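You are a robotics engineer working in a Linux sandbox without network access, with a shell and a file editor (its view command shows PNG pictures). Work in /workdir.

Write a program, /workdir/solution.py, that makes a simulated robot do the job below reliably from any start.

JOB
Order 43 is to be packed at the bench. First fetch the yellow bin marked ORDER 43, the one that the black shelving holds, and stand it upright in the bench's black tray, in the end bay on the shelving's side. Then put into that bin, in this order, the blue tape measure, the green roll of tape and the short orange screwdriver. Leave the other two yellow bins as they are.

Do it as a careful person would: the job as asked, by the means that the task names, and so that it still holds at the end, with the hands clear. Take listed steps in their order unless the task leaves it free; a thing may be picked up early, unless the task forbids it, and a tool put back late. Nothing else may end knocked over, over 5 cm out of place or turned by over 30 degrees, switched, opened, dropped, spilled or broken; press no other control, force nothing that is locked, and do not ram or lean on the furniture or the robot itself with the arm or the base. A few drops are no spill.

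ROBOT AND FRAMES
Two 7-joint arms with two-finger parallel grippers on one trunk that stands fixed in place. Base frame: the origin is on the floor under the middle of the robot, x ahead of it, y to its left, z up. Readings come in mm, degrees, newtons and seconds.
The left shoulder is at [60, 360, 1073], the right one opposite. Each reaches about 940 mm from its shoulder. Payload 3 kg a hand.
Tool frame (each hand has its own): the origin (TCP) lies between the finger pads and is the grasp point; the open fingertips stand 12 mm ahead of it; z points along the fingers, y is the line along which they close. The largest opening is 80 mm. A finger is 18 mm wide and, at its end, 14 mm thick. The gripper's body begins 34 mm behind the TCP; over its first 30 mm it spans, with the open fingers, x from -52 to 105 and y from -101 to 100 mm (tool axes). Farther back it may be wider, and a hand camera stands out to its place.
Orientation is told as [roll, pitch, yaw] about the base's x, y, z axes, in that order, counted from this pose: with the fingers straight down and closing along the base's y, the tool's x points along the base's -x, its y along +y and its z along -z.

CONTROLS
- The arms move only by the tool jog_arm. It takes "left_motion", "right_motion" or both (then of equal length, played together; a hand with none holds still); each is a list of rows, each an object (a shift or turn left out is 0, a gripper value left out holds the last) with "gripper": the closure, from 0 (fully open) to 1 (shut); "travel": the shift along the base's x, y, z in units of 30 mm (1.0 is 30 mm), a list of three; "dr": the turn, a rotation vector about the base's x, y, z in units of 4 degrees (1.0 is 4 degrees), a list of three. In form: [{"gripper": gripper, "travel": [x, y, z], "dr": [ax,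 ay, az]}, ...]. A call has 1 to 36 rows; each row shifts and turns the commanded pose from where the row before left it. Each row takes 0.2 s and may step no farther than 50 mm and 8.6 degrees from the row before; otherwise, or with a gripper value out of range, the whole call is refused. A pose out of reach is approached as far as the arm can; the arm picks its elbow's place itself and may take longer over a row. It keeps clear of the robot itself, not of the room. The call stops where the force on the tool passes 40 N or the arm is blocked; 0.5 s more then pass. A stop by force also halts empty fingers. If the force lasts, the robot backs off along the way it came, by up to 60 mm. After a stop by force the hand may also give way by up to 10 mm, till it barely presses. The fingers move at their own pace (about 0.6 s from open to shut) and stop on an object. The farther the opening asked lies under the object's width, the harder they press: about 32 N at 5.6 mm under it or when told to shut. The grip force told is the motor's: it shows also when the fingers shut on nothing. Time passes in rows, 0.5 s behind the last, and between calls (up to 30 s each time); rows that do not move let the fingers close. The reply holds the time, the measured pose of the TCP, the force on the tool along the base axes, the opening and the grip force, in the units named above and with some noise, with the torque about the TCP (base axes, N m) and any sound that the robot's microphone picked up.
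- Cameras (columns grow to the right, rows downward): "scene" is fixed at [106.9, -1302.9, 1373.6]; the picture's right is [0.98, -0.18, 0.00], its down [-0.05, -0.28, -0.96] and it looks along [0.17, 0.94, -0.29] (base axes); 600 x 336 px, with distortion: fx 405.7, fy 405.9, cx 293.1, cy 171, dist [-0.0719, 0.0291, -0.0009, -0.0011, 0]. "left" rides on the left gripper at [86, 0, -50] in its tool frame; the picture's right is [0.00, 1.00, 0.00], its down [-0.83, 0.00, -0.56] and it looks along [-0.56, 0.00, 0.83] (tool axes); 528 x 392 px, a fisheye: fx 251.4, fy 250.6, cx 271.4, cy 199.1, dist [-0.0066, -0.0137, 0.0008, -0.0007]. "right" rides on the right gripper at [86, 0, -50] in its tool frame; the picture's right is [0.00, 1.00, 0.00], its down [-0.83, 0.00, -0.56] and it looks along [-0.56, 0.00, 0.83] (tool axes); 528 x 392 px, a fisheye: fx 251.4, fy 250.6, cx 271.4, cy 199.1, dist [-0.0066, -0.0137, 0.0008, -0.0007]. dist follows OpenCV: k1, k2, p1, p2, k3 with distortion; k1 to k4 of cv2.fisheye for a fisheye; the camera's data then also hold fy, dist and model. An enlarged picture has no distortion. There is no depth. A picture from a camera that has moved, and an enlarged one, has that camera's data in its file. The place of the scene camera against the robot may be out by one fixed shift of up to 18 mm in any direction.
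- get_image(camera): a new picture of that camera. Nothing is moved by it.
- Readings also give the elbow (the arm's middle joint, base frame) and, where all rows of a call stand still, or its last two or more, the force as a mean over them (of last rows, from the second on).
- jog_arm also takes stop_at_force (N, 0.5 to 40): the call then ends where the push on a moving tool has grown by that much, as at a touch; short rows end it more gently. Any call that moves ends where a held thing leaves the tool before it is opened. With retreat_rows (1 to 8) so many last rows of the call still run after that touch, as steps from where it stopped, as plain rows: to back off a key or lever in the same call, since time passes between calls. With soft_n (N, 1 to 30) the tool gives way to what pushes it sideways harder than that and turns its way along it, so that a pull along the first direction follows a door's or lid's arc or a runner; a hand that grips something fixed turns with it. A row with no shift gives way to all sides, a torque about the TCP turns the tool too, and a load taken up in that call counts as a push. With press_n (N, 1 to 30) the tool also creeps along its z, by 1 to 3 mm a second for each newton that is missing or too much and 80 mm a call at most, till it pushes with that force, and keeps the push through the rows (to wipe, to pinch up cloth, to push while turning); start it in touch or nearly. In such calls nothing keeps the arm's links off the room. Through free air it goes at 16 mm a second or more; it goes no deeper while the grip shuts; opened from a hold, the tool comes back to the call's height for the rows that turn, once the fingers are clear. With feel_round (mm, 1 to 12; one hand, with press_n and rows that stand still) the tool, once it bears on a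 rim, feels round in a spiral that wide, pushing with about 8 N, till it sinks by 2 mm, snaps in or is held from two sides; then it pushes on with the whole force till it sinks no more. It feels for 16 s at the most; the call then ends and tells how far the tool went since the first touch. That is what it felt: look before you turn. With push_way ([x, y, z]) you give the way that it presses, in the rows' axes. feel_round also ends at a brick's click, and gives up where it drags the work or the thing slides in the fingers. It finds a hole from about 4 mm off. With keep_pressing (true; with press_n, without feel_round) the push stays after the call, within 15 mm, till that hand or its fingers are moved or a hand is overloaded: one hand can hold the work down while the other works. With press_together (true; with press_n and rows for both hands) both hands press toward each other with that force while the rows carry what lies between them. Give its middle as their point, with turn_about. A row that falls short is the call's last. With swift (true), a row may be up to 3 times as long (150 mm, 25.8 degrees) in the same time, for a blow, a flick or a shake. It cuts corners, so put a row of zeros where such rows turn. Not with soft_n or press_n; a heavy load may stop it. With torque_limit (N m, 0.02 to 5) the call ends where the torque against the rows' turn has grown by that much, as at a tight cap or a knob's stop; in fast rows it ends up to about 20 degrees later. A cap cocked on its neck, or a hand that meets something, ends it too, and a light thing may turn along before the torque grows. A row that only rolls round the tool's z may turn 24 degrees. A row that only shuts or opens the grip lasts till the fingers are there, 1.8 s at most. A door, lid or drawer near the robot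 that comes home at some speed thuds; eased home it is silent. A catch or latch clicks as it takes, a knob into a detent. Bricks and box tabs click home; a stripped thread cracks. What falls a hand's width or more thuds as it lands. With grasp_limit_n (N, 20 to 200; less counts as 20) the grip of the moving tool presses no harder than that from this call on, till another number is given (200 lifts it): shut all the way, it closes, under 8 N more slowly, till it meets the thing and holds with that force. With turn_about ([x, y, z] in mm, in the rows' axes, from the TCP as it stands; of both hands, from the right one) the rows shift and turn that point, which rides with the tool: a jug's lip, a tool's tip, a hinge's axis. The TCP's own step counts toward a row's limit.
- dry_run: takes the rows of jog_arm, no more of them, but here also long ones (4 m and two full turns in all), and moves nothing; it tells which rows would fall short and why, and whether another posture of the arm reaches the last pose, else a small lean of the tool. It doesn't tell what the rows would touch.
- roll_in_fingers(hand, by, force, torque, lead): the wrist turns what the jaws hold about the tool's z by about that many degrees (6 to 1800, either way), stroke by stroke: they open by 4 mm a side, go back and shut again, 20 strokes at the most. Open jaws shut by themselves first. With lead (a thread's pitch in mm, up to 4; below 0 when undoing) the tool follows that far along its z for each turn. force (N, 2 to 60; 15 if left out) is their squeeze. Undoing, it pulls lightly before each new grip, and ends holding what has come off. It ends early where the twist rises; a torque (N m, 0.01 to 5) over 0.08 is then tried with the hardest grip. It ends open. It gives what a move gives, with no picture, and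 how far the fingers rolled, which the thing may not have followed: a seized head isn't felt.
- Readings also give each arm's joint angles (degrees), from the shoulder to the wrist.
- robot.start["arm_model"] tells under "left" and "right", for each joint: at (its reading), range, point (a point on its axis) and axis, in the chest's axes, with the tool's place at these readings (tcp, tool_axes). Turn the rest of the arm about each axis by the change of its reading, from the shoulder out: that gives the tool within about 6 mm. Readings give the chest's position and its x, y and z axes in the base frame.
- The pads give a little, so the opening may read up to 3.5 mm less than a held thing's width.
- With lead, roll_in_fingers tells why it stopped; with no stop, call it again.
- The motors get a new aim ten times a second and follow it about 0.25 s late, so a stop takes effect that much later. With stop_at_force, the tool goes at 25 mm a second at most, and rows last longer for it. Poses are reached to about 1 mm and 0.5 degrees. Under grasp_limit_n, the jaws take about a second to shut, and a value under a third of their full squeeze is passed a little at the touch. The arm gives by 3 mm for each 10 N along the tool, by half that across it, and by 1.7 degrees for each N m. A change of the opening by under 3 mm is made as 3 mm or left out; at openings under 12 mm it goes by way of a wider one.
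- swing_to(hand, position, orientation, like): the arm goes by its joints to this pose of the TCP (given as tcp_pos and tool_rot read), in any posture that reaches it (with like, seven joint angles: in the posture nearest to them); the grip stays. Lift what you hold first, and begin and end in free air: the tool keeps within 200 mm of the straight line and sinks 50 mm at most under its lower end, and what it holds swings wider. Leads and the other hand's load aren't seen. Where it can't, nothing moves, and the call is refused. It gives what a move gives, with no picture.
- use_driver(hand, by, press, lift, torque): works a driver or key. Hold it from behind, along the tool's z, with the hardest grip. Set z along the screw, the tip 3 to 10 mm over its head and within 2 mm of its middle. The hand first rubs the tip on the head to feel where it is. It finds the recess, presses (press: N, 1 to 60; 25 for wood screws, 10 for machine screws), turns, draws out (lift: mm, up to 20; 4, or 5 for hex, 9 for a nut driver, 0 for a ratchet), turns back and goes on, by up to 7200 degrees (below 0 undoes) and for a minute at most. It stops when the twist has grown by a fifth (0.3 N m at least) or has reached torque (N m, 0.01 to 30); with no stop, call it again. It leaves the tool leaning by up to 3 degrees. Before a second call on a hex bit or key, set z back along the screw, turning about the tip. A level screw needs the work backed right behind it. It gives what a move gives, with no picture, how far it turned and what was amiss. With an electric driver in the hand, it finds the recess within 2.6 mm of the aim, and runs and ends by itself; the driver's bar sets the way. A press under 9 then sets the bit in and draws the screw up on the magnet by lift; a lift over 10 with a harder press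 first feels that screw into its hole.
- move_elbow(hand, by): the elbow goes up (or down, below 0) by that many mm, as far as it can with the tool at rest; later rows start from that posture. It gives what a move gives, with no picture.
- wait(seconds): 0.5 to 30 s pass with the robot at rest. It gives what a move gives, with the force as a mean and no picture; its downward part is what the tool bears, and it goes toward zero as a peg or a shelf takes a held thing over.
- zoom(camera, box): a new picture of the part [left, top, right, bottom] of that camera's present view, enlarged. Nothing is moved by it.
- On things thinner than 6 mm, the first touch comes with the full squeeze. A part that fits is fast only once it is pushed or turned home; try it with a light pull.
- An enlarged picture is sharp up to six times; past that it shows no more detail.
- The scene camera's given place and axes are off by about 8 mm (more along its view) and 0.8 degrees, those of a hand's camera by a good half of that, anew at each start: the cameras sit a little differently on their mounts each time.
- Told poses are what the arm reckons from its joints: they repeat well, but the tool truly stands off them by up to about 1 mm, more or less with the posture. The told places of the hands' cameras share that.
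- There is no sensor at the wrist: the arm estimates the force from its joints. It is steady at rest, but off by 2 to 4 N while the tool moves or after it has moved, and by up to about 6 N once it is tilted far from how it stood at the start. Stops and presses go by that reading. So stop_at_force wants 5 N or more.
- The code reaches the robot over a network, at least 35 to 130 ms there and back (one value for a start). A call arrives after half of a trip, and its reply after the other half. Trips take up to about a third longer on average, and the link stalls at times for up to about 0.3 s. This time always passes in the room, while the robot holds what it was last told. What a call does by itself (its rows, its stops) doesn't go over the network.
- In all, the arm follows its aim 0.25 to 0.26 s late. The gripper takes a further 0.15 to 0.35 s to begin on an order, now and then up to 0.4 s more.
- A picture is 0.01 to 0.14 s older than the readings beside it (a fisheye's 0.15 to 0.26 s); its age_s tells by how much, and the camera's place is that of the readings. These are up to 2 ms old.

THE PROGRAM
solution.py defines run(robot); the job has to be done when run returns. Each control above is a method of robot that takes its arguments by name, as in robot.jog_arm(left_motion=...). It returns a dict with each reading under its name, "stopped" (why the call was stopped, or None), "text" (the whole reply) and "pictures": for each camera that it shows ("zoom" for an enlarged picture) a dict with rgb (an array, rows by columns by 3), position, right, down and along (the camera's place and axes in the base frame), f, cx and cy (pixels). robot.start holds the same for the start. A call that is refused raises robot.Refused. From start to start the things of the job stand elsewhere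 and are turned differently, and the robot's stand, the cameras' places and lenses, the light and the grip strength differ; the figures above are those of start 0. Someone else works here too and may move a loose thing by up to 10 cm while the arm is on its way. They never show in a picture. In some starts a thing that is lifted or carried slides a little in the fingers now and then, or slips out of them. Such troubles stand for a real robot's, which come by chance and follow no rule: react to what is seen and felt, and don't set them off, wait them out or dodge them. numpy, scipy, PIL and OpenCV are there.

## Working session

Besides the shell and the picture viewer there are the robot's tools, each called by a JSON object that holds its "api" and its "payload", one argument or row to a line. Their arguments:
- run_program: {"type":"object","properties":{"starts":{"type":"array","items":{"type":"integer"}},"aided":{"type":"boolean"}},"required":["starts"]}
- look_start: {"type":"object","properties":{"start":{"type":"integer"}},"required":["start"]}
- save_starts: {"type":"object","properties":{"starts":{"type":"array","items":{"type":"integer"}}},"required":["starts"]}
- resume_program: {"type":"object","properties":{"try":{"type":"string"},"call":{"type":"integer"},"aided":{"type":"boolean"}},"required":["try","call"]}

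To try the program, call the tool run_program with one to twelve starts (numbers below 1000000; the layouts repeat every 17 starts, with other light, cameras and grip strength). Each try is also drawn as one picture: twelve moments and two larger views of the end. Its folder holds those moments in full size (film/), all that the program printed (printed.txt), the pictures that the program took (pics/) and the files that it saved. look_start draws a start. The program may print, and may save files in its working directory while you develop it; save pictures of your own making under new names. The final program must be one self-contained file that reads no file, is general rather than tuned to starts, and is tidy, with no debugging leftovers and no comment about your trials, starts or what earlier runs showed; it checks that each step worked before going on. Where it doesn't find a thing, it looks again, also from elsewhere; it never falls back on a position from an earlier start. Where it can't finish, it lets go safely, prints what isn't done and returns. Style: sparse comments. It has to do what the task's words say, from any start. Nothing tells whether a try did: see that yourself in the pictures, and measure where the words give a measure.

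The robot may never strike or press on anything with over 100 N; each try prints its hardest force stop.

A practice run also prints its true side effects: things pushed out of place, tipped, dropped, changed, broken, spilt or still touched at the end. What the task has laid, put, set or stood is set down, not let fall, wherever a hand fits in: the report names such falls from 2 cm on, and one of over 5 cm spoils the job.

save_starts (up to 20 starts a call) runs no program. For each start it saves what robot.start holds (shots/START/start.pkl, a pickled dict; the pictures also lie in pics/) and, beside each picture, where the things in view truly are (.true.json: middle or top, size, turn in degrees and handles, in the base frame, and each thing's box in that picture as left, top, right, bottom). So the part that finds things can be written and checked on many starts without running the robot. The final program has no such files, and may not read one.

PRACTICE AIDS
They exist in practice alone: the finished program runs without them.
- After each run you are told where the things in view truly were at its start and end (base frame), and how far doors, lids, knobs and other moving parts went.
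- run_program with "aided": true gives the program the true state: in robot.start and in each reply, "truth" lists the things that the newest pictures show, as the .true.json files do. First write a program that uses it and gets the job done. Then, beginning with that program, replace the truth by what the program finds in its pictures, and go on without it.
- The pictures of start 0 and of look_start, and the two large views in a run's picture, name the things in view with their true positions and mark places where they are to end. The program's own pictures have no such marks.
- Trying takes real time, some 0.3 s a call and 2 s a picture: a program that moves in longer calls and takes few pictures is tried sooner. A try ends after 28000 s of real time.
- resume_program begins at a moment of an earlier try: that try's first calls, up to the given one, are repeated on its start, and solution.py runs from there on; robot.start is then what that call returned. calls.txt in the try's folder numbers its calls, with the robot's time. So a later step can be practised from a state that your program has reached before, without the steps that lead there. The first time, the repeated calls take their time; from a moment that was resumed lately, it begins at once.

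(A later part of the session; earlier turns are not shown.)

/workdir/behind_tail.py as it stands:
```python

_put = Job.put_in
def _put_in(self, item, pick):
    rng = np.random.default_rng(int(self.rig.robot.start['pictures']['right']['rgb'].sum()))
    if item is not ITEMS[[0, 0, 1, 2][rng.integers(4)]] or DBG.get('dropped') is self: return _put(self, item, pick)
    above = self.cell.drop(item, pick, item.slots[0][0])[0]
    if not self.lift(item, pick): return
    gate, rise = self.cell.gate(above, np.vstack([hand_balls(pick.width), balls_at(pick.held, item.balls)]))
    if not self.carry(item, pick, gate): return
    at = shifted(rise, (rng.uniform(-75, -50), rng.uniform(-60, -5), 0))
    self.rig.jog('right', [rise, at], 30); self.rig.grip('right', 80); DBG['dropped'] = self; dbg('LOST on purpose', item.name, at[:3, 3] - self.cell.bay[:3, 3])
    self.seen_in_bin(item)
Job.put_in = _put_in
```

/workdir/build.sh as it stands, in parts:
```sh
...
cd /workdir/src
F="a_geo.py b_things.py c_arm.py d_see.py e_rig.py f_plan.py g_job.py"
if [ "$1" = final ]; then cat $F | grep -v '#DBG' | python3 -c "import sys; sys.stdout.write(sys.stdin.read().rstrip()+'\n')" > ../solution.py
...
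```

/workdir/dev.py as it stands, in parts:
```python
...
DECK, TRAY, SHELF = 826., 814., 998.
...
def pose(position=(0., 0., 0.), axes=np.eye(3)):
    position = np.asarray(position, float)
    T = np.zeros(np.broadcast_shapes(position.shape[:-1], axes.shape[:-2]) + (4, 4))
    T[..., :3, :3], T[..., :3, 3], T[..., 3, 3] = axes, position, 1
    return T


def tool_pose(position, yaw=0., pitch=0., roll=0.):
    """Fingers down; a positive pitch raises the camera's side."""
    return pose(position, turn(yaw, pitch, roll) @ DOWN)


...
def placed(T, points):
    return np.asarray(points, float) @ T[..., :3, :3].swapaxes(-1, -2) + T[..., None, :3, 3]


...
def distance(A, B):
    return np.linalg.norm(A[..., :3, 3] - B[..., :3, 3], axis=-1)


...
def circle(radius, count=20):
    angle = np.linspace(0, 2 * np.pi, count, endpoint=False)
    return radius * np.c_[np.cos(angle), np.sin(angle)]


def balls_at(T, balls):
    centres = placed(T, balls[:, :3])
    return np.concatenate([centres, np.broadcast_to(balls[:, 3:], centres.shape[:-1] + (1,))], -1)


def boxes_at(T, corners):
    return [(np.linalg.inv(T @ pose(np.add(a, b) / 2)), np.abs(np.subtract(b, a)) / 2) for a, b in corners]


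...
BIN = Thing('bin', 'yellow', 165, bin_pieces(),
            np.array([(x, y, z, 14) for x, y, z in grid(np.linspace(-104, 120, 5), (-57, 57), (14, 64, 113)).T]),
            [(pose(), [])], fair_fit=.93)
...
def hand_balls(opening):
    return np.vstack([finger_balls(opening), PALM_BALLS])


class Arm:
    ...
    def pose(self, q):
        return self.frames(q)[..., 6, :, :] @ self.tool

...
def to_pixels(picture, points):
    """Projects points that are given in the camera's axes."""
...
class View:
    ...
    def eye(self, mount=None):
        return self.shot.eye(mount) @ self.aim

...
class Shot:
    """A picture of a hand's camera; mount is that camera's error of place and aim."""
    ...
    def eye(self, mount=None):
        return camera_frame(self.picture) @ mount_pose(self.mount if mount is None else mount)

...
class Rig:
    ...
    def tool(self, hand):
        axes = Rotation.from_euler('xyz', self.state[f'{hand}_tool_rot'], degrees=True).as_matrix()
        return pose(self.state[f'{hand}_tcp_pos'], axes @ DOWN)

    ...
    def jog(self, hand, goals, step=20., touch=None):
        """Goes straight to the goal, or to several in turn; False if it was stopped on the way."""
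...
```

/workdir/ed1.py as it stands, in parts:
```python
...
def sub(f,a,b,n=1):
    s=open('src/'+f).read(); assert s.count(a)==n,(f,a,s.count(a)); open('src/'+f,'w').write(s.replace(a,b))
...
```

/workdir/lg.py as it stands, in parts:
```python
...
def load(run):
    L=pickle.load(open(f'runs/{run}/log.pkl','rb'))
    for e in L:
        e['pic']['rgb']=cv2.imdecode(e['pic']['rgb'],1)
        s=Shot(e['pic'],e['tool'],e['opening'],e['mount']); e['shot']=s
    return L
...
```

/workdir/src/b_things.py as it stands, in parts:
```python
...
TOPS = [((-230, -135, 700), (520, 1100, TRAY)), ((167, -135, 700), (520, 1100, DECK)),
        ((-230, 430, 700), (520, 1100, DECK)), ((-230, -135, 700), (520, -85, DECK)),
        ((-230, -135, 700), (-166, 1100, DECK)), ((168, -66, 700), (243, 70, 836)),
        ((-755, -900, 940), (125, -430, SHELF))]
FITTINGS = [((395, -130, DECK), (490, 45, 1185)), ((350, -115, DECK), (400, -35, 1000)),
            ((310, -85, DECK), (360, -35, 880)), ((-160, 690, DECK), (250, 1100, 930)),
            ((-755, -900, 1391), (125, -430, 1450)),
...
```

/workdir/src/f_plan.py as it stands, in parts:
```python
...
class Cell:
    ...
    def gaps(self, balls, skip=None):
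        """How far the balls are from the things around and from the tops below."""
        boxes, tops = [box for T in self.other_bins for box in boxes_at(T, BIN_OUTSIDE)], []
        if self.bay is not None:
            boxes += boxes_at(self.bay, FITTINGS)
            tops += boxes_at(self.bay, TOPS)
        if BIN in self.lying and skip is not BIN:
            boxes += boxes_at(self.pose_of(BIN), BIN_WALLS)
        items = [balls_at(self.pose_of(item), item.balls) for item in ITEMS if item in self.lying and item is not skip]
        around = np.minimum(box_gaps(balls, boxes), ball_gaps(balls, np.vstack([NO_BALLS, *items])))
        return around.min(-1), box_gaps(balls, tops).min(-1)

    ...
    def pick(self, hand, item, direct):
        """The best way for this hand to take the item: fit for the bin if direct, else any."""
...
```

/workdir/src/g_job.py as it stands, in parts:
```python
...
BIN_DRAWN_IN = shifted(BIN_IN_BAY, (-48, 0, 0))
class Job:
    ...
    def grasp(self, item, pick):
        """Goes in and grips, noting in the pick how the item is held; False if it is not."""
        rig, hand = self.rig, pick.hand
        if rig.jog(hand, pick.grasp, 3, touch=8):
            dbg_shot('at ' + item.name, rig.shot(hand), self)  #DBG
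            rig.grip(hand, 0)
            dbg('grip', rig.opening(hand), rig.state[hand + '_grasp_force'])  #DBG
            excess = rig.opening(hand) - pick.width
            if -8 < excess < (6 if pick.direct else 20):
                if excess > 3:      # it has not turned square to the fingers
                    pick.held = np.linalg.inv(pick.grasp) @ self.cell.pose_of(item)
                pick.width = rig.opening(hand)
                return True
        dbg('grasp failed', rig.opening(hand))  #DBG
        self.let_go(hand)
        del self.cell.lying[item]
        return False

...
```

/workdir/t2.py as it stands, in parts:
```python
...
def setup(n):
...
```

```bash
cd /workdir; for d in runs/053_*; do echo "$d: $(grep -hE 'LOST on|MAKE ROOM|failed|passed its|blocked|touch' $d/dbg.txt | cut -c1-70 | sed 's/\[[0-9]*s c/[/' | tr '\n' ';')"; done; sed -n '/LOST on/,$p' runs/053_start321/dbg.txt | grep -E 'screwdriver|MAKE|failed|>>|grip|LOST|handover' | grep -v 'in bin' | cut -c1-135 | head -60
```

```text
runs/053_start316: [84] LOST on purpose tape measure [ 159.    46.8 1024.8];
runs/053_start317: [180] LOST on purpose screwdriver [163.9  41.1 998.6];[190] MAKE ROOM;
runs/053_start318: [86] LOST on purpose tape measure [ 157.1   36.8 1024.8];[103] MAKE ROOM;
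runs/053_start319: [67] LOST on purpose tape measure [ 159.6   46.3 1024.8];[77] MAKE ROOM;
runs/053_start320: [73] LOST on purpose tape measure [ 151.6   23.7 1024.8];[90] MAKE ROOM;[126] grasp failed 79.90;[139] grasp failed 79.90;[156] grasp failed 79.90;[169] grasp failed 79.90;
runs/053_start321: [162] LOST on purpose screwdriver [ 166.3   17.6 1012.4];[172] MAKE ROOM;[227] grasp failed 36.00;[240] grasp failed 79.80;[257] grasp failed 79.80;[270] grasp failed 79.80;[287] grasp failed 79.80;[300] grasp failed 79.80;[334] MAKE ROOM;
runs/053_start322: [188] LOST on purpose screwdriver [ 168.5   42.6 1012.4];
runs/053_start323: [187] LOST on purpose screwdriver [ 157.     5.2 1012.4];[197] MAKE ROOM;
runs/053_start324: [88] LOST on purpose tape measure [ 160.1   35.9 1027.5];[98] MAKE ROOM;
runs/053_start325: [83] LOST on purpose tape measure [ 148.9   38.9 1024.8];[100] MAKE ROOM;
[296s c162] LOST on purpose screwdriver [ 166.3   17.6 1012.4]
[307s c172] seen screwdriver [ 569.5 -275.3  814. ] 100.6 rest 0 fit 0.83 err [-0.5 -1.3] 9.6 tilt 100
[307s c172] MAKE ROOM
[326s c182] bin grip 2.80 43.40
[328s c185] >> jog_arm stopped in row 6 (right hand): TOUCH; 
[350s c197] seen screwdriver [ 569.4 -276.1  814. ] 101.4 rest 0 fit 0.80 err [-0.6 -2.1] 10.4 tilt 100
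[350s c197] pick screwdriver right False cost 39.18 [ 573.4 -295.7  847. ] [171.4 -20.    0. ] [  -1.9   20.4    7.3  110.1    2.4   69
[359s c202] seen screwdriver [ 566.7 -276.7  814. ] 97.4 rest 0 fit 0.86 err [-3.3 -2.7] 6.4 tilt 100
[359s c202] pick screwdriver right False cost 36.11 [ 569.3 -296.6  847. ] [177.4 -20.    0. ] [   0.8   20.     5.2  110.5    1.3   69
[363s c205] seen screwdriver [ 567.4 -276.6  814. ] 95.8 rest 0 fit 0.79 err [-2.6 -2.6] 4.8 tilt 100
[363s c205] pick screwdriver right False cost 36.08 [ 569.5 -296.5  847. ] [175.8 -20.   -0. ] [   0.    20.     5.8  110.6    1.5   69
[371s c208] grip 51.80 43.00
[371s c208] handover [ 706.  -176.7  859. ] [-174.2  -20.     0. ]
[371s c209] >> jog_arm stopped in row 7 (right hand): the held thing left the tool; the commanded pose is now the measured one
[374s c209] LOST [ 575.2 -296.9  886.7]
[385s c216] seen screwdriver [ 558.1 -273.9  814. ] 78.4 rest 0 fit 0.83 err [ 3.1 -0.9] 1.4 tilt 0
[385s c216] pick screwdriver right False cost 47.36 [ 554.1 -293.5  851. ] [178.4 -30.   -8. ] [   2.4   26.     0.1  102.     9.1   81
[394s c221] seen screwdriver [ 556.8 -275.9  814. ] 76.6 rest 0 fit 0.85 err [ 1.8 -2.9] -0.4 tilt 0
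[394s c221] pick screwdriver right False cost 46.09 [ 552.2 -295.3  851. ] [176.6 -30.   -8. ] [   1.4   25.4    0.6  103.     9.5   81
[398s c224] seen screwdriver [ 558.5 -275.7  814. ] 73.1 rest 0 fit 0.76 err [ 3.5 -2.7] -3.9 tilt 0
[398s c224] pick screwdriver right False cost 46.31 [ 552.7 -294.8  851. ] [173.1 -30.   -8. ] [  -0.2   25.     1.7  103.7   10.5   80
[406s c227] grip 36.00 43.00
[406s c227] grasp failed 36.00
[420s c234] seen screwdriver [ 562.8 -272.5  814. ] 44.7 rest 0 fit 0.84 err [2.8 0.5] -0.3 tilt 0
[420s c234] pick screwdriver right False cost 42.36 [ 561.4 -273.9  833. ] [174.7 -20.    0. ] [  -0.6   20.4    8.7  112.5    1.7   66
[428s c237] pick screwdriver right False cost 39.47 [ 561.4 -273.9  833. ] [174.7 -20.    0. ] [  -0.6   20.4    8.7  112.5    1.7   66
[429s c238] pick screwdriver right False cost 39.83 [ 561.4 -273.9  833. ] [174.7 -20.    0. ] [  -0.6   20.4    8.7  112.5    1.7   66
[431s c240] >> jog_arm stopped in row 16 (right hand): TOUCH; 
[434s c240] grasp failed 79.80
[446s c247] seen screwdriver [ 562.8 -272.9  814. ] 46.1 rest 0 fit 0.82 err [2.8 0.1] 1.1 tilt 0
[446s c247] pick screwdriver right False cost 42.38 [ 561.4 -274.3  833. ] [176.1 -20.    0. ] [  -0.    20.4    8.2  112.4    1.4   67
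[455s c252] seen screwdriver [ 562.3 -274.9  814. ] 43.9 rest 0 fit 0.83 err [ 2.3 -1.9] -1.1 tilt 0
[455s c252] pick screwdriver right False cost 40.04 [ 560.8 -276.3  833. ] [173.9 -20.    0. ] [  -1.    20.2    8.7  112.8    1.8   66
[458s c255] seen screwdriver [ 563.1 -275.5  814. ] 45.9 rest 0 fit 0.84 err [ 3.1 -2.5] 0.9 tilt 0
[458s c255] pick screwdriver right False cost 39.63 [ 561.7 -276.9  833. ] [175.9 -20.    0. ] [  -0.3   20.4    8.2  112.4    1.3   67
[460s c257] >> jog_arm stopped in row 15 (right hand): TOUCH; 
[464s c257] grasp failed 79.80
[475s c264] seen screwdriver [ 562.7 -272.5  814. ] 45.7 rest 0 fit 0.83 err [2.7 0.5] 0.7 tilt 0
[475s c264] pick screwdriver right False cost 42.48 [ 561.3 -274.   833. ] [175.7 -20.    0. ] [  -0.1   20.4    8.4  112.4    1.4   66
[483s c267] pick screwdriver right False cost 39.60 [ 561.3 -274.   833. ] [175.7 -20.    0. ] [  -0.1   20.4    8.4  112.4    1.4   66
[485s c268] pick screwdriver right False cost 39.95 [ 561.3 -274.   833. ] [175.7 -20.    0. ] [  -0.1   20.4    8.4  112.4    1.4   66
[487s c270] >> jog_arm stopped in row 15 (right hand): TOUCH; 
[490s c270] grasp failed 79.80
[502s c277] seen screwdriver [ 562.7 -272.7  814. ] 45.1 rest 0 fit 0.84 err [2.7 0.3] 0.1 tilt 0
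[502s c277] pick screwdriver right False cost 42.45 [ 561.3 -274.1  833. ] [175.1 -20.    0. ] [  -0.4   20.4    8.5  112.5    1.6   66
[510s c282] seen screwdriver [ 562.2 -275.   814. ] 40.6 rest 0 fit 0.82 err [ 2.2 -2. ] -4.4 tilt 0
[510s c282] pick screwdriver right False cost 38.10 [ 560.7 -276.3  837. ] [-179.4  -20.    -8. ] [   2.8   19.6    2.2  113.1    9.   
[514s c285] seen screwdriver [ 562.9 -275.2  814. ] 45.3 rest 0 fit 0.84 err [ 2.9 -2.2] 0.3 tilt 0
[514s c285] pick screwdriver right False cost 40.25 [ 561.4 -276.6  833. ] [175.3 -20.   -0. ] [  -0.5   20.4    8.4  112.5    1.5   66
[516s c287] >> jog_arm stopped in row 16 (right hand): TOUCH; 
[520s c287] grasp failed 79.80
[531s c294] seen screwdriver [ 562.8 -272.7  814. ] 45.2 rest 0 fit 0.84 err [2.8 0.3] 0.2 tilt 0
[531s c294] pick screwdriver right False cost 42.42 [ 561.3 -274.1  833. ] [175.2 -20.    0. ] [  -0.4   20.4    8.5  112.5    1.5   66
[539s c297] pick screwdriver right False cost 39.53 [ 561.3 -274.1  833. ] [175.2 -20.    0. ] [  -0.4   20.4    8.5  112.5    1.5   66
[541s c298] pick screwdriver right False cost 39.90 [ 561.3 -274.1  833. ] [175.2 -20.    0. ] [  -0.4   20.4    8.5  112.5    1.5   66
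[542s c300] >> jog_arm stopped in row 15 (right hand): TOUCH; 
[546s c300] grasp failed 79.80
[580s c319] bin grip 3.00 43.30
[582s c322] >> jog_arm stopped in row 5 (right hand): TOUCH; 
[606s c334] seen screwdriver [ 584.1 -272.6  814. ] 80.5 rest 0 fit 0.81 err [1.1 0.4] 5.5 tilt 22
```

```bash
cd /workdir; sed -n '/LOST on/,$p' runs/053_start320/dbg.txt | grep -E 'tape measure|MAKE|failed|>>|grip|LOST|handover' | grep -v 'in bin' | cut -c1-120 | awk 'NR<=34' | grep -B3 -E 'failed|grip' | head -40; ls runs/053_start321/ ; cat > t32.py <<'EOF'
from t2 import *
job=setup(2); cell=job.cell; cell.lying={BIN:(cell.bay@BIN_DRAWN_IN,0)}
for p,a in (((561.4,-273.9,833),(174.7,-20,0)),((561.4,-276.6,833),(175.3,-20,0)),((569.5,-296.5,847),(175.8,-20,0))):
    b=balls_at(tool_pose(p,*a),hand_balls(80)); ar,be=cell.gaps(b[:,None]); 
    for g in (ar,be):
        for k in np.argsort(g)[:3]: print(g[k].round(1),hand_balls(80)[k],(b[k,:3]-cell.bay[:3,3]).round())
    print()
EOF
python3 t32.py
```

```text
[154s c86] seen tape measure [0. 0. 0.] 0.0 rest 0 fit 0 err [-553.  289.] 86.0 tilt 1
[161s c90] seen tape measure [ 552.8 -291.9  814. ] -84.6 rest 0 fit 0.59 err [-0.2 -2.9] 1.4 tilt 1
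[161s c90] MAKE ROOM
[180s c100] bin grip 2.90 31.00
--
[224s c124] seen tape measure [ 549.4 -289.2  814. ] -95.1 rest 0 fit 0.83 err [-3.6 -0.2] -9.1 tilt 1
[224s c124] pick tape measure right False cost 26.92 [ 549.4 -289.2  850. ] [174.9 -30.    0. ] [   2.    25.5    3.7  1
[227s c126] >> jog_arm stopped in row 17 (right hand): TOUCH; 
[231s c126] grasp failed 79.90
--
[253s c136] pick tape measure right False cost 28.04 [ 552.  -275.1  850. ] [169.8 -30.    0. ] [   1.1   25.7    4.9  1
[255s c137] pick tape measure right False cost 28.24 [ 552.  -275.1  850. ] [169.8 -30.    0. ] [   1.1   25.7    4.9  1
[256s c139] >> jog_arm stopped in row 8 (right hand): TOUCH; 
[258s c139] grasp failed 79.90
--
[284s c154] seen tape measure [ 549.1 -288.3  814. ] -94.4 rest 0 fit 0.83 err [-2.9 -1.3] -7.4 tilt 1
[284s c154] pick tape measure right False cost 27.86 [ 549.1 -288.3  850. ] [175.6 -30.    0. ] [   2.4   25.5    3.5  1
[287s c156] >> jog_arm stopped in row 17 (right hand): TOUCH; 
[291s c156] grasp failed 79.90
calls.txt
dbg.txt
film
film.png
log.pkl
pics
printed.txt
solution.py
9.7 [-45.   0. -51.   8.] [104.  34. 896.]
12.3 [-45.    0.  -58.7   8. ] [106.  34. 904.]
12.4 [-11. -72. -40.   6.] [138. 103. 874.]
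5.6 [ 95.   8. -49.   5.] [233.  14. 847.]
5.6 [ 95.  -8. -49.   5.] [235.  30. 847.]
5.6 [ 93.   0. -60.  16.] [236.  22. 858.]

9.6 [-45.   0. -51.   8.] [104.  31. 896.]
12.1 [-11. -72. -40.   6.] [138. 101. 874.]
12.3 [-45.    0.  -58.7   8. ] [106.  31. 904.]
5.6 [ 95.   8. -49.   5.] [233.  13. 847.]
5.6 [ 95.  -8. -49.   5.] [235.  29. 847.]
5.6 [ 93.   0. -60.  16.] [236.  21. 858.]

17.7 [-45.   0. -51.   8.] [112.  11. 910.]
20.3 [-45.    0.  -58.7   8. ] [114.  11. 918.]
21.2 [-11. -96. -40.   6.] [147. 105. 888.]
19.6 [ 95.   8. -49.   5.] [242.  -6. 861.]
19.6 [ 95.  -8. -49.   5.] [243.  10. 861.]
19.6 [ 93.   0. -60.  16.] [244.   2. 872.]
```

```bash
cd /workdir; cat > t33.py <<'EOF'
import sys,pickle,cv2,numpy as np, dev as M
out=[]
for run,ns in (('053_start321',(234,237)),('053_start320',(86,90))):
  seen=set()
  for e in pickle.load(open(f'runs/{run}/log.pkl','rb')):
    if e['n'] not in ns or e['n'] in seen: continue
    seen.add(e['n']); rgb=cv2.imdecode(e['pic']['rgb'],1); sh=M.Shot(dict(e['pic'],rgb=rgb),e['tool'],e['opening'],e['mount'])
    xs,ys=np.arange(130,310,.6),np.arange(-110,130,.6)
    P=M.placed(e['bay'],np.dstack([*np.meshgrid(xs,ys),np.full((len(ys),len(xs)),836.)])); u,v=np.float32(M.to_pixels(sh.picture,M.placed(np.linalg.inv(sh.eye()),P)))
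    im=np.uint8(255*(cv2.remap(rgb,u,v,cv2.INTER_CUBIC)/255)**.6)[...,::-1].copy()
    cv2.rectangle(im,(int(38/.6),int(44/.6)),(int(113/.6),int(180/.6)),(0,0,255),1); cv2.circle(im,(int(105/.6),int(132/.6)),4,(0,255,0),1)
    out.append(im); print(e['n'],(sh.eye()[:3,3]-e['bay'][:3,3]).round())
cv2.imwrite('pics/a.png',np.hstack(out))
EOF
python3 t33.py
```

```text
234 [ 142.  217. 1133.]
86 [ 235.  225. 1117.]
90 [ 212.  258. 1116.]
```

View /workdir/pics/a.png

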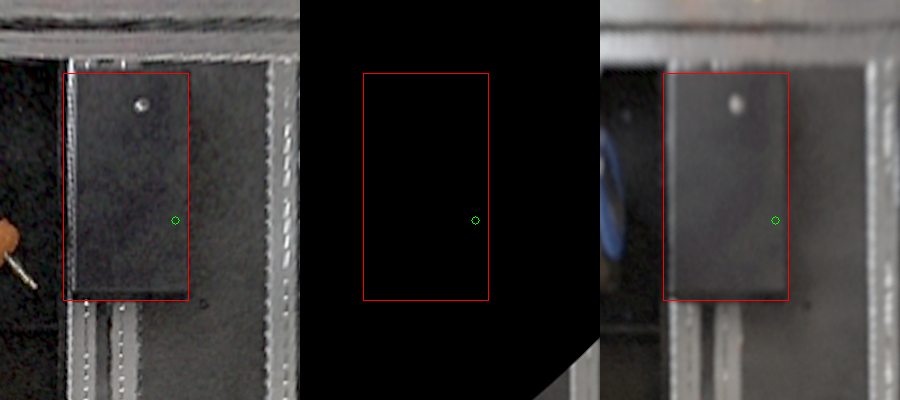

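```bash
cd /workdir; sed -n 238,242p runs/053_start321/calls.txt; cat > solution.py <<'EOF'
def run(robot):
    s = robot.start
    for k in ('stopped','right_tcp_pos','right_tool_rot','right_wrist_force','right_moment'): print(k, s.get(k))
    for k in range(4):
        r = robot.jog_arm(right_motion=[{'travel':[0,0,-.025]}]*1+[{}]*3)
        print(r['right_tcp_pos'], r['right_wrist_force'], r['right_moment'])
EOF
```

```text
238 429.4 s jog_arm
239 430.6 s jog_arm
240 434.4 s jog_arm
241 435.6 s jog_arm
242 437.8 s jog_arm
```

{"api": "resume_program", "payload": {
  "try": "053_start321",
  "call": 240
}}

```text
start 321: the program ran to its end; ended at 440 s after 4 calls; force stops 0; side effects: stubby screwdriver was dropped, not set down; stubby screwdriver was let fall 16 cm into its place; picture: runs/054_start321/film.png
truly, at the start (base frame, mm): parts bin middle [120.0, -833.0, 1061.0], turned -179.0 degrees; right tray bay top [433.0, -306.0, 814.0], turned -90.0 degrees; tape measure middle [631.0, -190.0, 861.0], turned -148.0 degrees; yellow bin top [120.0, -819.0, 1002.0], turned -179.0 degrees; insulating tape middle [677.0, -27.0, 835.0], turned -33.0 degrees; stubby screwdriver middle [863.0, -83.0, 842.0], turned 120.0 degrees
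truly, at the end (base frame, mm): parts bin middle [386.0, -305.0, 877.0], turned 90.0 degrees; right tray bay top [433.0, -306.0, 814.0], turned -90.0 degrees; tape measure middle [311.0, -314.0, 851.0], turned -88.0 degrees; yellow bin top [400.0, -305.0, 818.0], turned 90.0 degrees; insulating tape middle [395.0, -332.0, 827.0], turned -98.0 degrees; stubby screwdriver middle [560.0, -273.0, 830.0], turned 45.0 degrees; parts bin middle [419.0, -134.0, 877.0], turned -89.0 degrees; clamp lever middle [830.0, -408.0, 930.0], turned to 0.0 degrees (shut 0.0, open 75.0); tablet holder middle [874.0, -348.0, 912.0], slid to -0.0 (shut 0.0, open 60.0); parts bin middle [420.0, 33.0, 877.0], turned -90.0 degrees; rugged tablet middle [864.0, -348.0, 1021.0], turned -90.0 degrees; tare key middle [272.0, 550.0, 869.0], slid to -0.0 (shut 0.0, open 2.0)
truly, parts that move: tare key slides from 0 (shut) to 2 (open) mm: -0 at the start, -0 to -0 on the way, -0 at the end; clamp lever turns from 0 (shut) to 75 (open) degrees: 0 at the start, 0 to 0 on the way, 0 at the end; tablet holder slides from 0 (shut) to 60 (open) mm: -0 at the start, -0 to -0 on the way, -0 at the end
stopped stopped in row 16 (right hand): the force on the tool changed by as much as was asked; the commanded pose now lies on the row's line, as far along as the tool got
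right_tcp_pos [564.9, -274.5, 842.4]
right_tool_rot [-0.2, -20.1, 174.7]
right_wrist_force [1.4, 1.2, 0.5]
right_moment [-0.13, 0.36, 0.17]
[565.0, -274.5, 842.3] [0.6, 1.0, 2.1] [-0.04, 0.36, 0.23]
[565.0, -274.5, 842.1] [-0.6, 0.8, 4.8] [0.08, 0.33, 0.26]
[565.0, -274.5, 842.1] [-0.6, 0.7, 4.6] [0.08, 0.34, 0.27]
[565.1, -274.6, 841.9] [-1.8, 0.5, 7.5] [0.2, 0.33, 0.32]
```

```bash
cd /workdir; cat > t34.py <<'EOF'
import sys,pickle,cv2,numpy as np, dev as M
out=[]
for run in ('053_start320',):
  for e in pickle.load(open(f'runs/{run}/log.pkl','rb')):
    if not (e['tag']=='cal' or e['n'] in (121,)) or len(out)>4: continue
    rgb=cv2.imdecode(e['pic']['rgb'],1); sh=M.Shot(dict(e['pic'],rgb=rgb),e['tool'],e['opening'],e['mount'])
    xs,ys=np.arange(40,200,.8),np.arange(-110,460,.8)
    P=M.placed(M.pose((433,-306,0)),np.dstack([*np.meshgrid(xs,ys),np.full((len(ys),len(xs)),828.)])); u,v=np.float32(M.to_pixels(sh.picture,M.placed(np.linalg.inv(sh.eye()),P)))
    im=np.uint8(255*np.minimum(cv2.remap(rgb,u,v,cv2.INTER_CUBIC)/110,1)**.7)[...,::-1].copy()
    for y in (-85,78,90,249,261,430): cv2.line(im,(170,int((y+110)/.8)),(200,int((y+110)/.8)),(0,0,255),1)
    out.append(im); print(e['n'],(sh.eye()[:3,3]-[433,-306,0]).round())
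cv2.imwrite('pics/a.png',np.hstack(out))
EOF
python3 t34.py
```

```text
18 [-215.  258. 1375.]
18 [ -97.  376. 1275.]
18 [ -24.  134. 1182.]
18 [ 102.  223. 1219.]
121 [247.   3. 923.]
```

View /workdir/pics/a.png

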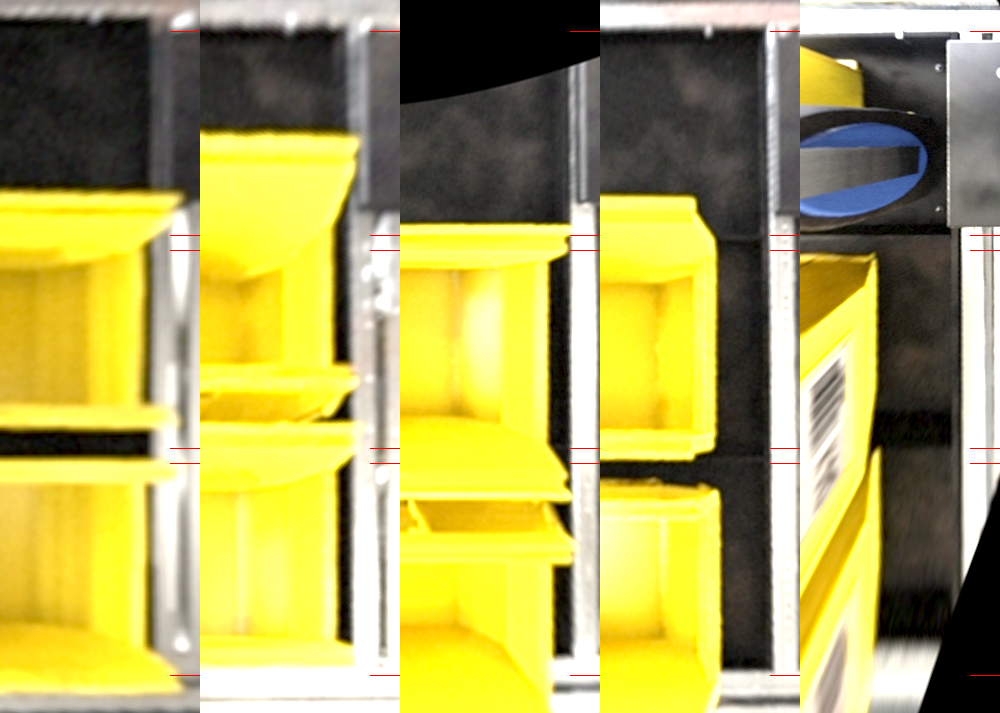

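{"api": "resume_program", "payload": {
  "try": "053_start320",
  "call": 126
}}

```text
start 320: the program ran to its end; ended at 237 s after 4 calls; force stops 0; side effects: tape measure is still touched; tape measure was dropped, not set down; tape measure was let fall 16 cm into its place; picture: runs/055_start320/film.png
truly, at the start (base frame, mm): parts bin middle [120.0, -833.0, 1061.0], turned -179.0 degrees; right tray bay top [433.0, -306.0, 814.0], turned -90.0 degrees; tape measure middle [755.0, -7.0, 859.0], turned 28.0 degrees; yellow bin top [120.0, -819.0, 1002.0], turned -179.0 degrees; insulating tape middle [868.0, -71.0, 835.0], turned -98.0 degrees; stubby screwdriver middle [747.0, -80.0, 842.0], turned -6.0 degrees
truly, at the end (base frame, mm): parts bin middle [384.0, -307.0, 877.0], turned 90.0 degrees; right tray bay top [433.0, -306.0, 814.0], turned -90.0 degrees; tape measure middle [553.0, -289.0, 847.0], turned -86.0 degrees; yellow bin top [397.0, -307.0, 818.0], turned 90.0 degrees; insulating tape middle [868.0, -71.0, 835.0], turned -98.0 degrees; stubby screwdriver middle [747.0, -80.0, 842.0], turned -6.0 degrees; parts bin middle [419.0, -134.0, 877.0], turned -89.0 degrees; clamp lever middle [830.0, -408.0, 930.0], turned to 0.0 degrees (shut 0.0, open 75.0); tablet holder middle [874.0, -349.0, 912.0], slid to -0.0 (shut 0.0, open 60.0); parts bin middle [420.0, 33.0, 877.0], turned -90.0 degrees; rugged tablet middle [864.0, -348.0, 1021.0], turned -90.0 degrees; tare key middle [273.0, 550.0, 869.0], slid to -0.0 (shut 0.0, open 2.0)
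truly, parts that move: tare key slides from 0 (shut) to 2 (open) mm: -0 at the start, -0 to -0 on the way, -0 at the end; clamp lever turns from 0 (shut) to 75 (open) degrees: 0 at the start, 0 to 0 on the way, 0 at the end; tablet holder slides from 0 (shut) to 60 (open) mm: -0 at the start, -0 to -0 on the way, -0 at the end
stopped stopped in row 17 (right hand): the force on the tool changed by as much as was asked; the commanded pose now lies on the row's line, as far along as the tool got
right_tcp_pos [549.8, -289.8, 852.9]
right_tool_rot [-0.1, -29.9, 174.8]
right_wrist_force [-0.9, -0.1, 0.4]
right_moment [0.09, -0.19, 0.02]
[550.1, -289.8, 852.7] [-0.5, 0.0, 2.5] [0.08, -0.23, 0.03]
[550.6, -289.9, 852.3] [-1.1, -0.4, 4.7] [0.04, -0.29, 0.03]
[550.6, -289.9, 852.3] [-1.1, -0.4, 4.4] [0.05, -0.29, 0.03]
[550.8, -290.0, 852.2] [-0.8, 0.6, 6.5] [-0.01, -0.29, 0.05]
```

```bash
cd /workdir; export OMP_NUM_THREADS=1 OPENBLAS_NUM_THREADS=1; cat > ed19.py <<'EOF'
from ed1 import sub
sub('g_job.py',"if rig.jog(hand, pick.grasp, 3, touch=8):","if rig.jog(hand, pick.grasp, 3, touch=8) or distance(rig.tool(hand), pick.grasp) < 7:")
sub('b_things.py',"""        ((-755, -900, 940), (125, -430, SHELF))]
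""","""        ((-755, -900, 940), (125, -430, SHELF))]
DIVIDERS = [((-166, y - 4, 700), (167, y + 4, 829)) for y in (83, 255)]
""")
sub('f_plan.py',"tops += boxes_at(self.bay, TOPS)","tops += boxes_at(self.bay, TOPS + DIVIDERS)")
EOF
python3 ed19.py; ./build.sh light; cat behind_tail.py >> solution.py; python3 t31.py 80 slid; python3 t21.py 0 1 2 3 4 5 6 7 8 9 10 11 12 13 14 15 16 | grep -c TROUBLE
```

```text
('roll of tape0', 'slid') 0 / 1
('roll of tape1', 'slid') 19 / 19
('screwdriver0', 'slid') 19 / 20
('tape measure0', 'slid') 18 / 19
('tape measure1', 'slid') 20 / 21
0
```

{"api": "run_program", "payload": {
  "starts": [320,321,326,327,328,329,330,331,332,333],
  "aided": true
}}

```text
start 320: the program ran to its end; ended at 463 s after 244 calls; force stops 0; side effects: none; picture: runs/056_start320/film.png
truly, at the start (base frame, mm): parts bin middle [120.0, -833.0, 1061.0], turned -179.0 degrees; right tray bay top [433.0, -306.0, 814.0], turned -90.0 degrees; tape measure middle [755.0, -7.0, 859.0], turned 28.0 degrees; yellow bin top [120.0, -819.0, 1002.0], turned -179.0 degrees; insulating tape middle [868.0, -71.0, 835.0], turned -98.0 degrees; stubby screwdriver middle [747.0, -80.0, 842.0], turned -6.0 degrees
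truly, at the end (base frame, mm): parts bin middle [428.0, -305.0, 877.0], turned 90.0 degrees; right tray bay top [433.0, -306.0, 814.0], turned -90.0 degrees; tape measure middle [368.0, -318.0, 834.0], turned 94.0 degrees; yellow bin top [442.0, -305.0, 818.0], turned 90.0 degrees; insulating tape middle [357.0, -326.0, 859.0], turned 163.0 degrees; stubby screwdriver middle [436.0, -315.0, 834.0], turned 89.0 degrees; tare key middle [273.0, 550.0, 869.0], slid to -0.0 (shut 0.0, open 2.0)
truly, parts that move: tare key slides from 0 (shut) to 2 (open) mm: -0 at the start, -0 to -0 on the way, -0 at the end; clamp lever turns from 0 (shut) to 75 (open) degrees: 0 at the start, 0 to 0 on the way, 0 at the end; tablet holder slides from 0 (shut) to 60 (open) mm: -0 at the start, -0 to -0 on the way, -0 at the end
Order 43 is packed.

start 321: the program ran to its end; ended at 572 s after 328 calls; force stops 0; side effects: none; picture: runs/056_start321/film.png
truly, at the start (base frame, mm): parts bin middle [120.0, -833.0, 1061.0], turned -179.0 degrees; right tray bay top [433.0, -306.0, 814.0], turned -90.0 degrees; tape measure middle [631.0, -190.0, 861.0], turned -148.0 degrees; yellow bin top [120.0, -819.0, 1002.0], turned -179.0 degrees; insulating tape middle [677.0, -27.0, 835.0], turned -33.0 degrees; stubby screwdriver middle [863.0, -83.0, 842.0], turned 120.0 degrees
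truly, at the end (base frame, mm): parts bin middle [434.0, -304.0, 877.0], turned 90.0 degrees; right tray bay top [433.0, -306.0, 814.0], turned -90.0 degrees; tape measure middle [360.0, -324.0, 851.0], turned -90.0 degrees; yellow bin top [447.0, -304.0, 818.0], turned 90.0 degrees; insulating tape middle [444.0, -328.0, 827.0], turned -78.0 degrees; stubby screwdriver middle [445.0, -315.0, 849.0], turned 90.0 degrees; tare key middle [272.0, 550.0, 869.0], slid to -0.0 (shut 0.0, open 2.0)
truly, parts that move: tare key slides from 0 (shut) to 2 (open) mm: -0 at the start, -0 to -0 on the way, -0 at the end; clamp lever turns from 0 (shut) to 75 (open) degrees: 0 at the start, 0 to 0 on the way, 0 at the end; tablet holder slides from 0 (shut) to 60 (open) mm: -0 at the start, -0 to -0 on the way, -0 at the end
NoWay: the screwdriver lies where no hand can take it.
Order 43 is packed.

start 326: the program ran to its end; ended at 440 s after 251 calls; force stops 0; side effects: none; picture: runs/056_start326/film.png
truly, at the start (base frame, mm): parts bin middle [120.0, -833.0, 1061.0], turned -179.0 degrees; right tray bay top [433.0, -306.0, 814.0], turned -90.0 degrees; tape measure middle [812.0, 28.0, 859.0], turned 2.0 degrees; yellow bin top [120.0, -819.0, 1002.0], turned -179.0 degrees; insulating tape middle [803.0, -66.0, 835.0], turned 115.0 degrees; stubby screwdriver middle [864.0, 145.0, 842.0], turned -135.0 degrees
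truly, at the end (base frame, mm): parts bin middle [435.0, -304.0, 877.0], turned 90.0 degrees; right tray bay top [433.0, -306.0, 814.0], turned -90.0 degrees; tape measure middle [373.0, -317.0, 834.0], turned -92.0 degrees; yellow bin top [448.0, -304.0, 818.0], turned 90.0 degrees; insulating tape middle [367.0, -325.0, 859.0], turned 44.0 degrees; stubby screwdriver middle [446.0, -315.0, 834.0], turned 90.0 degrees
truly, parts that move: tare key slides from 0 (shut) to 2 (open) mm: -0 at the start, -0 to -0 on the way, -0 at the end; clamp lever turns from 0 (shut) to 75 (open) degrees: 0 at the start, 0 to 0 on the way, 0 at the end; tablet holder slides from 0 (shut) to 60 (open) mm: -0 at the start, -0 to -0 on the way, -0 at the end
Order 43 is packed.

start 327: the program ran to its end; ended at 487 s after 288 calls; force stops 0; side effects: stubby screwdriver was dropped, not set down; stubby screwdriver was let fall 17 cm into its place; picture: runs/056_start327/film.png
truly, at the start (base frame, mm): parts bin middle [120.0, -833.0, 1061.0], turned -179.0 degrees; right tray bay top [433.0, -306.0, 814.0], turned -90.0 degrees; tape measure middle [643.0, -29.0, 859.0], turned 28.0 degrees; insulating tape middle [877.0, -63.0, 835.0], turned -63.0 degrees; stubby screwdriver middle [831.0, 67.0, 842.0], turned 41.0 degrees
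truly, at the end (base frame, mm): parts bin middle [387.0, -306.0, 877.0], turned 90.0 degrees; right tray bay top [433.0, -306.0, 814.0], turned -90.0 degrees; tape measure middle [315.0, -328.0, 851.0], turned 90.0 degrees; yellow bin top [400.0, -306.0, 818.0], turned 90.0 degrees; insulating tape middle [398.0, -331.0, 827.0], turned -165.0 degrees; stubby screwdriver middle [553.0, -227.0, 845.0], turned 86.0 degrees
truly, parts that move: tare key slides from 0 (shut) to 2 (open) mm: -0 at the start, -0 to -0 on the way, -0 at the end; clamp lever turns from 0 (shut) to 75 (open) degrees: 0 at the start, 0 to 0 on the way, 0 at the end; tablet holder slides from 0 (shut) to 60 (open) mm: -0 at the start, -0 to -0 on the way, -0 at the end
NoWay: the screwdriver lies where no hand can take it.
NoWay: the screwdriver lies where no hand can take it.
NoWay: the screwdriver lies where no hand can take it.
Not in place: bin, screwdriver.

start 328: the program ran to its end; ended at 550 s after 321 calls; force stops 0; side effects: none; picture: runs/056_start328/film.png
truly, at the start (base frame, mm): parts bin middle [120.0, -833.0, 1061.0], turned -179.0 degrees; right tray bay top [433.0, -306.0, 814.0], turned -90.0 degrees; tape measure middle [889.0, -129.0, 859.0], turned -168.0 degrees; insulating tape middle [905.0, 129.0, 835.0], turned 24.0 degrees; stubby screwdriver middle [810.0, -50.0, 842.0], turned 81.0 degrees
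truly, at the end (base frame, mm): parts bin middle [433.0, -306.0, 877.0], turned 90.0 degrees; right tray bay top [433.0, -306.0, 814.0], turned -90.0 degrees; tape measure middle [360.0, -326.0, 851.0], turned 90.0 degrees; yellow bin top [446.0, -306.0, 818.0], turned 90.0 degrees; insulating tape middle [441.0, -329.0, 827.0], turned -76.0 degrees; stubby screwdriver middle [541.0, -168.0, 826.0], turned 122.0 degrees
truly, parts that move: tare key slides from 0 (shut) to 2 (open) mm: -0 at the start, -0 to -0 on the way, -0 at the end; clamp lever turns from 0 (shut) to 75 (open) degrees: 0 at the start, 0 to 0 on the way, 0 at the end; tablet holder slides from 0 (shut) to 60 (open) mm: -0 at the start, -0 to -0 on the way, -0 at the end; lift key slides from 0 (shut) to 2 (open) mm: -0 at the start, -0 to -0 on the way, -0 at the end
NoWay: the screwdriver lies where no hand can take it.
NoWay: the screwdriver lies where no hand can take it.
NoWay: the screwdriver lies where no hand can take it.
Not in place: screwdriver.

start 329: the program ran to its end; ended at 377 s after 241 calls; force stops 0; side effects: insulating tape on the floor; picture: runs/056_start329/film.png
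truly, at the start (base frame, mm): parts bin middle [120.0, -833.0, 1061.0], turned -179.0 degrees; right tray bay top [433.0, -306.0, 814.0], turned -90.0 degrees; tape measure middle [650.0, -190.0, 859.0], turned -160.0 degrees; yellow bin top [120.0, -819.0, 1002.0], turned -179.0 degrees; insulating tape middle [832.0, -19.0, 835.0], turned 136.0 degrees; stubby screwdriver middle [647.0, -47.0, 842.0], turned -127.0 degrees
truly, at the end (base frame, mm): parts bin middle [433.0, -304.0, 877.0], turned 90.0 degrees; right tray bay top [433.0, -306.0, 814.0], turned -90.0 degrees; tape measure middle [360.0, -326.0, 851.0], turned -90.0 degrees; yellow bin top [447.0, -304.0, 818.0], turned 90.0 degrees; insulating tape middle [1042.0, -867.0, 9.0], turned 177.0 degrees; stubby screwdriver middle [647.0, -47.0, 842.0], turned -127.0 degrees; tare key middle [273.0, 550.0, 869.0], slid to -0.0 (shut 0.0, open 2.0)
truly, parts that move: tare key slides from 0 (shut) to 2 (open) mm: -0 at the start, -0 to -0 on the way, -0 at the end; clamp lever turns from 0 (shut) to 75 (open) degrees: 0 at the start, 0 to 0 on the way, 0 at the end; tablet holder slides from 0 (shut) to 60 (open) mm: -0 at the start, -0 to -0 on the way, -0 at the end
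Trouble: the roll of tape was not found.
Trouble: the roll of tape was not found.
Trouble: the roll of tape was not found.
Not in place: roll of tape, screwdriver.

start 330: the program ran to its end; ended at 357 s after 193 calls; force stops 0; side effects: none; picture: runs/056_start330/film.png
truly, at the start (base frame, mm): parts bin middle [170.0, -783.0, 1061.0], turned -179.0 degrees; right tray bay top [483.0, -256.0, 814.0], turned -90.0 degrees; tape measure middle [681.0, -127.0, 861.0], turned 40.0 degrees; insulating tape middle [725.0, 10.0, 835.0], turned 47.0 degrees; stubby screwdriver middle [911.0, -83.0, 842.0], turned -16.0 degrees
truly, at the end (base frame, mm): parts bin middle [484.0, -252.0, 877.0], turned 90.0 degrees; right tray bay top [483.0, -256.0, 814.0], turned -90.0 degrees; tape measure middle [422.0, -272.0, 834.0], turned -89.0 degrees; yellow bin top [497.0, -252.0, 818.0], turned 90.0 degrees; insulating tape middle [419.0, -274.0, 859.0], turned 5.0 degrees; stubby screwdriver middle [495.0, -253.0, 834.0], turned 90.0 degrees
truly, parts that move: clamp lever turns from 0 (shut) to 75 (open) degrees: 0 at the start, 0 to 0 on the way, 0 at the end; tablet holder slides from 0 (shut) to 60 (open) mm: -0 at the start, -0 to -0 on the way, -0 at the end
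Order 43 is packed.

start 331: the program ran to its end; ended at 395 s after 231 calls; force stops 0; side effects: none; picture: runs/056_start331/film.png
truly, at the start (base frame, mm): parts bin middle [120.0, -833.0, 1061.0], turned -179.0 degrees; right tray bay top [433.0, -306.0, 814.0], turned -90.0 degrees; tape measure middle [801.0, -51.0, 859.0], turned -85.0 degrees; yellow bin top [120.0, -819.0, 1002.0], turned -179.0 degrees; insulating tape middle [667.0, 98.0, 835.0], turned 62.0 degrees; stubby screwdriver middle [870.0, 24.0, 842.0], turned -116.0 degrees
truly, at the end (base frame, mm): parts bin middle [432.0, -306.0, 877.0], turned 90.0 degrees; right tray bay top [433.0, -306.0, 814.0], turned -90.0 degrees; tape measure middle [356.0, -323.0, 851.0], turned 91.0 degrees; yellow bin top [445.0, -306.0, 818.0], turned 90.0 degrees; insulating tape middle [439.0, -329.0, 827.0], turned -106.0 degrees; stubby screwdriver middle [440.0, -316.0, 849.0], turned 88.0 degrees
truly, parts that move: tare key slides from 0 (shut) to 2 (open) mm: -0 at the start, -0 to -0 on the way, -0 at the end; clamp lever turns from 0 (shut) to 75 (open) degrees: 0 at the start, 0 to 0 on the way, 0 at the end; tablet holder slides from 0 (shut) to 60 (open) mm: -0 at the start, -0 to -0 on the way, -0 at the end; remote power key slides from 0 (shut) to 2 (open) mm: -0 at the start, -0 to -0 on the way, -0 at the end; down key slides from 0 (shut) to 2 (open) mm: -0 at the start, -0 to -0 on the way, -0 at the end; lift key slides from 0 (shut) to 2 (open) mm: -0 at the start, -0 to -0 on the way, -0 at the end
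Order 43 is packed.

start 332: the program ran to its end; ended at 709 s after 408 calls; force stops 0; side effects: none; picture: runs/056_start332/film.png
truly, at the start (base frame, mm): parts bin middle [120.0, -833.0, 1061.0], turned -179.0 degrees; right tray bay top [433.0, -306.0, 814.0], turned -90.0 degrees; tape measure middle [843.0, -157.0, 859.0], turned 104.0 degrees; yellow bin top [120.0, -819.0, 1002.0], turned -179.0 degrees; insulating tape middle [690.0, -61.0, 835.0], turned -9.0 degrees; stubby screwdriver middle [882.0, 35.0, 842.0], turned -110.0 degrees
truly, at the end (base frame, mm): parts bin middle [433.0, -306.0, 877.0], turned 90.0 degrees; right tray bay top [433.0, -306.0, 814.0], turned -90.0 degrees; tape measure middle [359.0, -325.0, 851.0], turned -91.0 degrees; yellow bin top [447.0, -306.0, 818.0], turned 90.0 degrees; insulating tape middle [443.0, -332.0, 827.0], turned -41.0 degrees; stubby screwdriver middle [446.0, -319.0, 846.0], turned 83.0 degrees
truly, parts that move: tare key slides from 0 (shut) to 2 (open) mm: -0 at the start, -0 to -0 on the way, -0 at the end; clamp lever turns from 0 (shut) to 75 (open) degrees: 0 at the start, 0 to 0 on the way, 0 at the end; tablet holder slides from 0 (shut) to 60 (open) mm: -0 at the start, -0 to -0 on the way, -0 at the end; remote power key slides from 0 (shut) to 2 (open) mm: -0 at the start, -0 to -0 on the way, -0 at the end; down key slides from 0 (shut) to 2 (open) mm: -0 at the start, -0 to -0 on the way, -0 at the end; lift key slides from 0 (shut) to 2 (open) mm: -0 at the start, -0 to -0 on the way, -0 at the end
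NoWay: no free way for the right arm.
Order 43 is packed.

start 333: the program ran to its end; ended at 340 s after 184 calls; force stops 0; side effects: tape measure was let fall 2 cm into its place; picture: runs/056_start333/film.png
truly, at the start (base frame, mm): parts bin middle [120.0, -833.0, 1061.0], turned -179.0 degrees; right tray bay top [433.0, -306.0, 814.0], turned -90.0 degrees; tape measure middle [698.0, -236.0, 859.0], turned -84.0 degrees; insulating tape middle [665.0, 45.0, 835.0], turned 119.0 degrees; stubby screwdriver middle [887.0, -19.0, 842.0], turned 58.0 degrees
truly, at the end (base frame, mm): parts bin middle [433.0, -303.0, 877.0], turned 90.0 degrees; right tray bay top [433.0, -306.0, 814.0], turned -90.0 degrees; tape measure middle [372.0, -317.0, 834.0], turned -4.0 degrees; yellow bin top [446.0, -303.0, 818.0], turned 90.0 degrees; insulating tape middle [365.0, -326.0, 859.0], turned 74.0 degrees; stubby screwdriver middle [438.0, -314.0, 834.0], turned 88.0 degrees; tare key middle [273.0, 550.0, 869.0], slid to -0.0 (shut 0.0, open 2.0)
truly, parts that move: tare key slides from 0 (shut) to 2 (open) mm: -0 at the start, -0 to -0 on the way, -0 at the end; clamp lever turns from 0 (shut) to 75 (open) degrees: 0 at the start, 0 to 0 on the way, 0 at the end; tablet holder slides from 0 (shut) to 60 (open) mm: -0 at the start, -0 to -0 on the way, -0 at the end
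Order 43 is packed.
```

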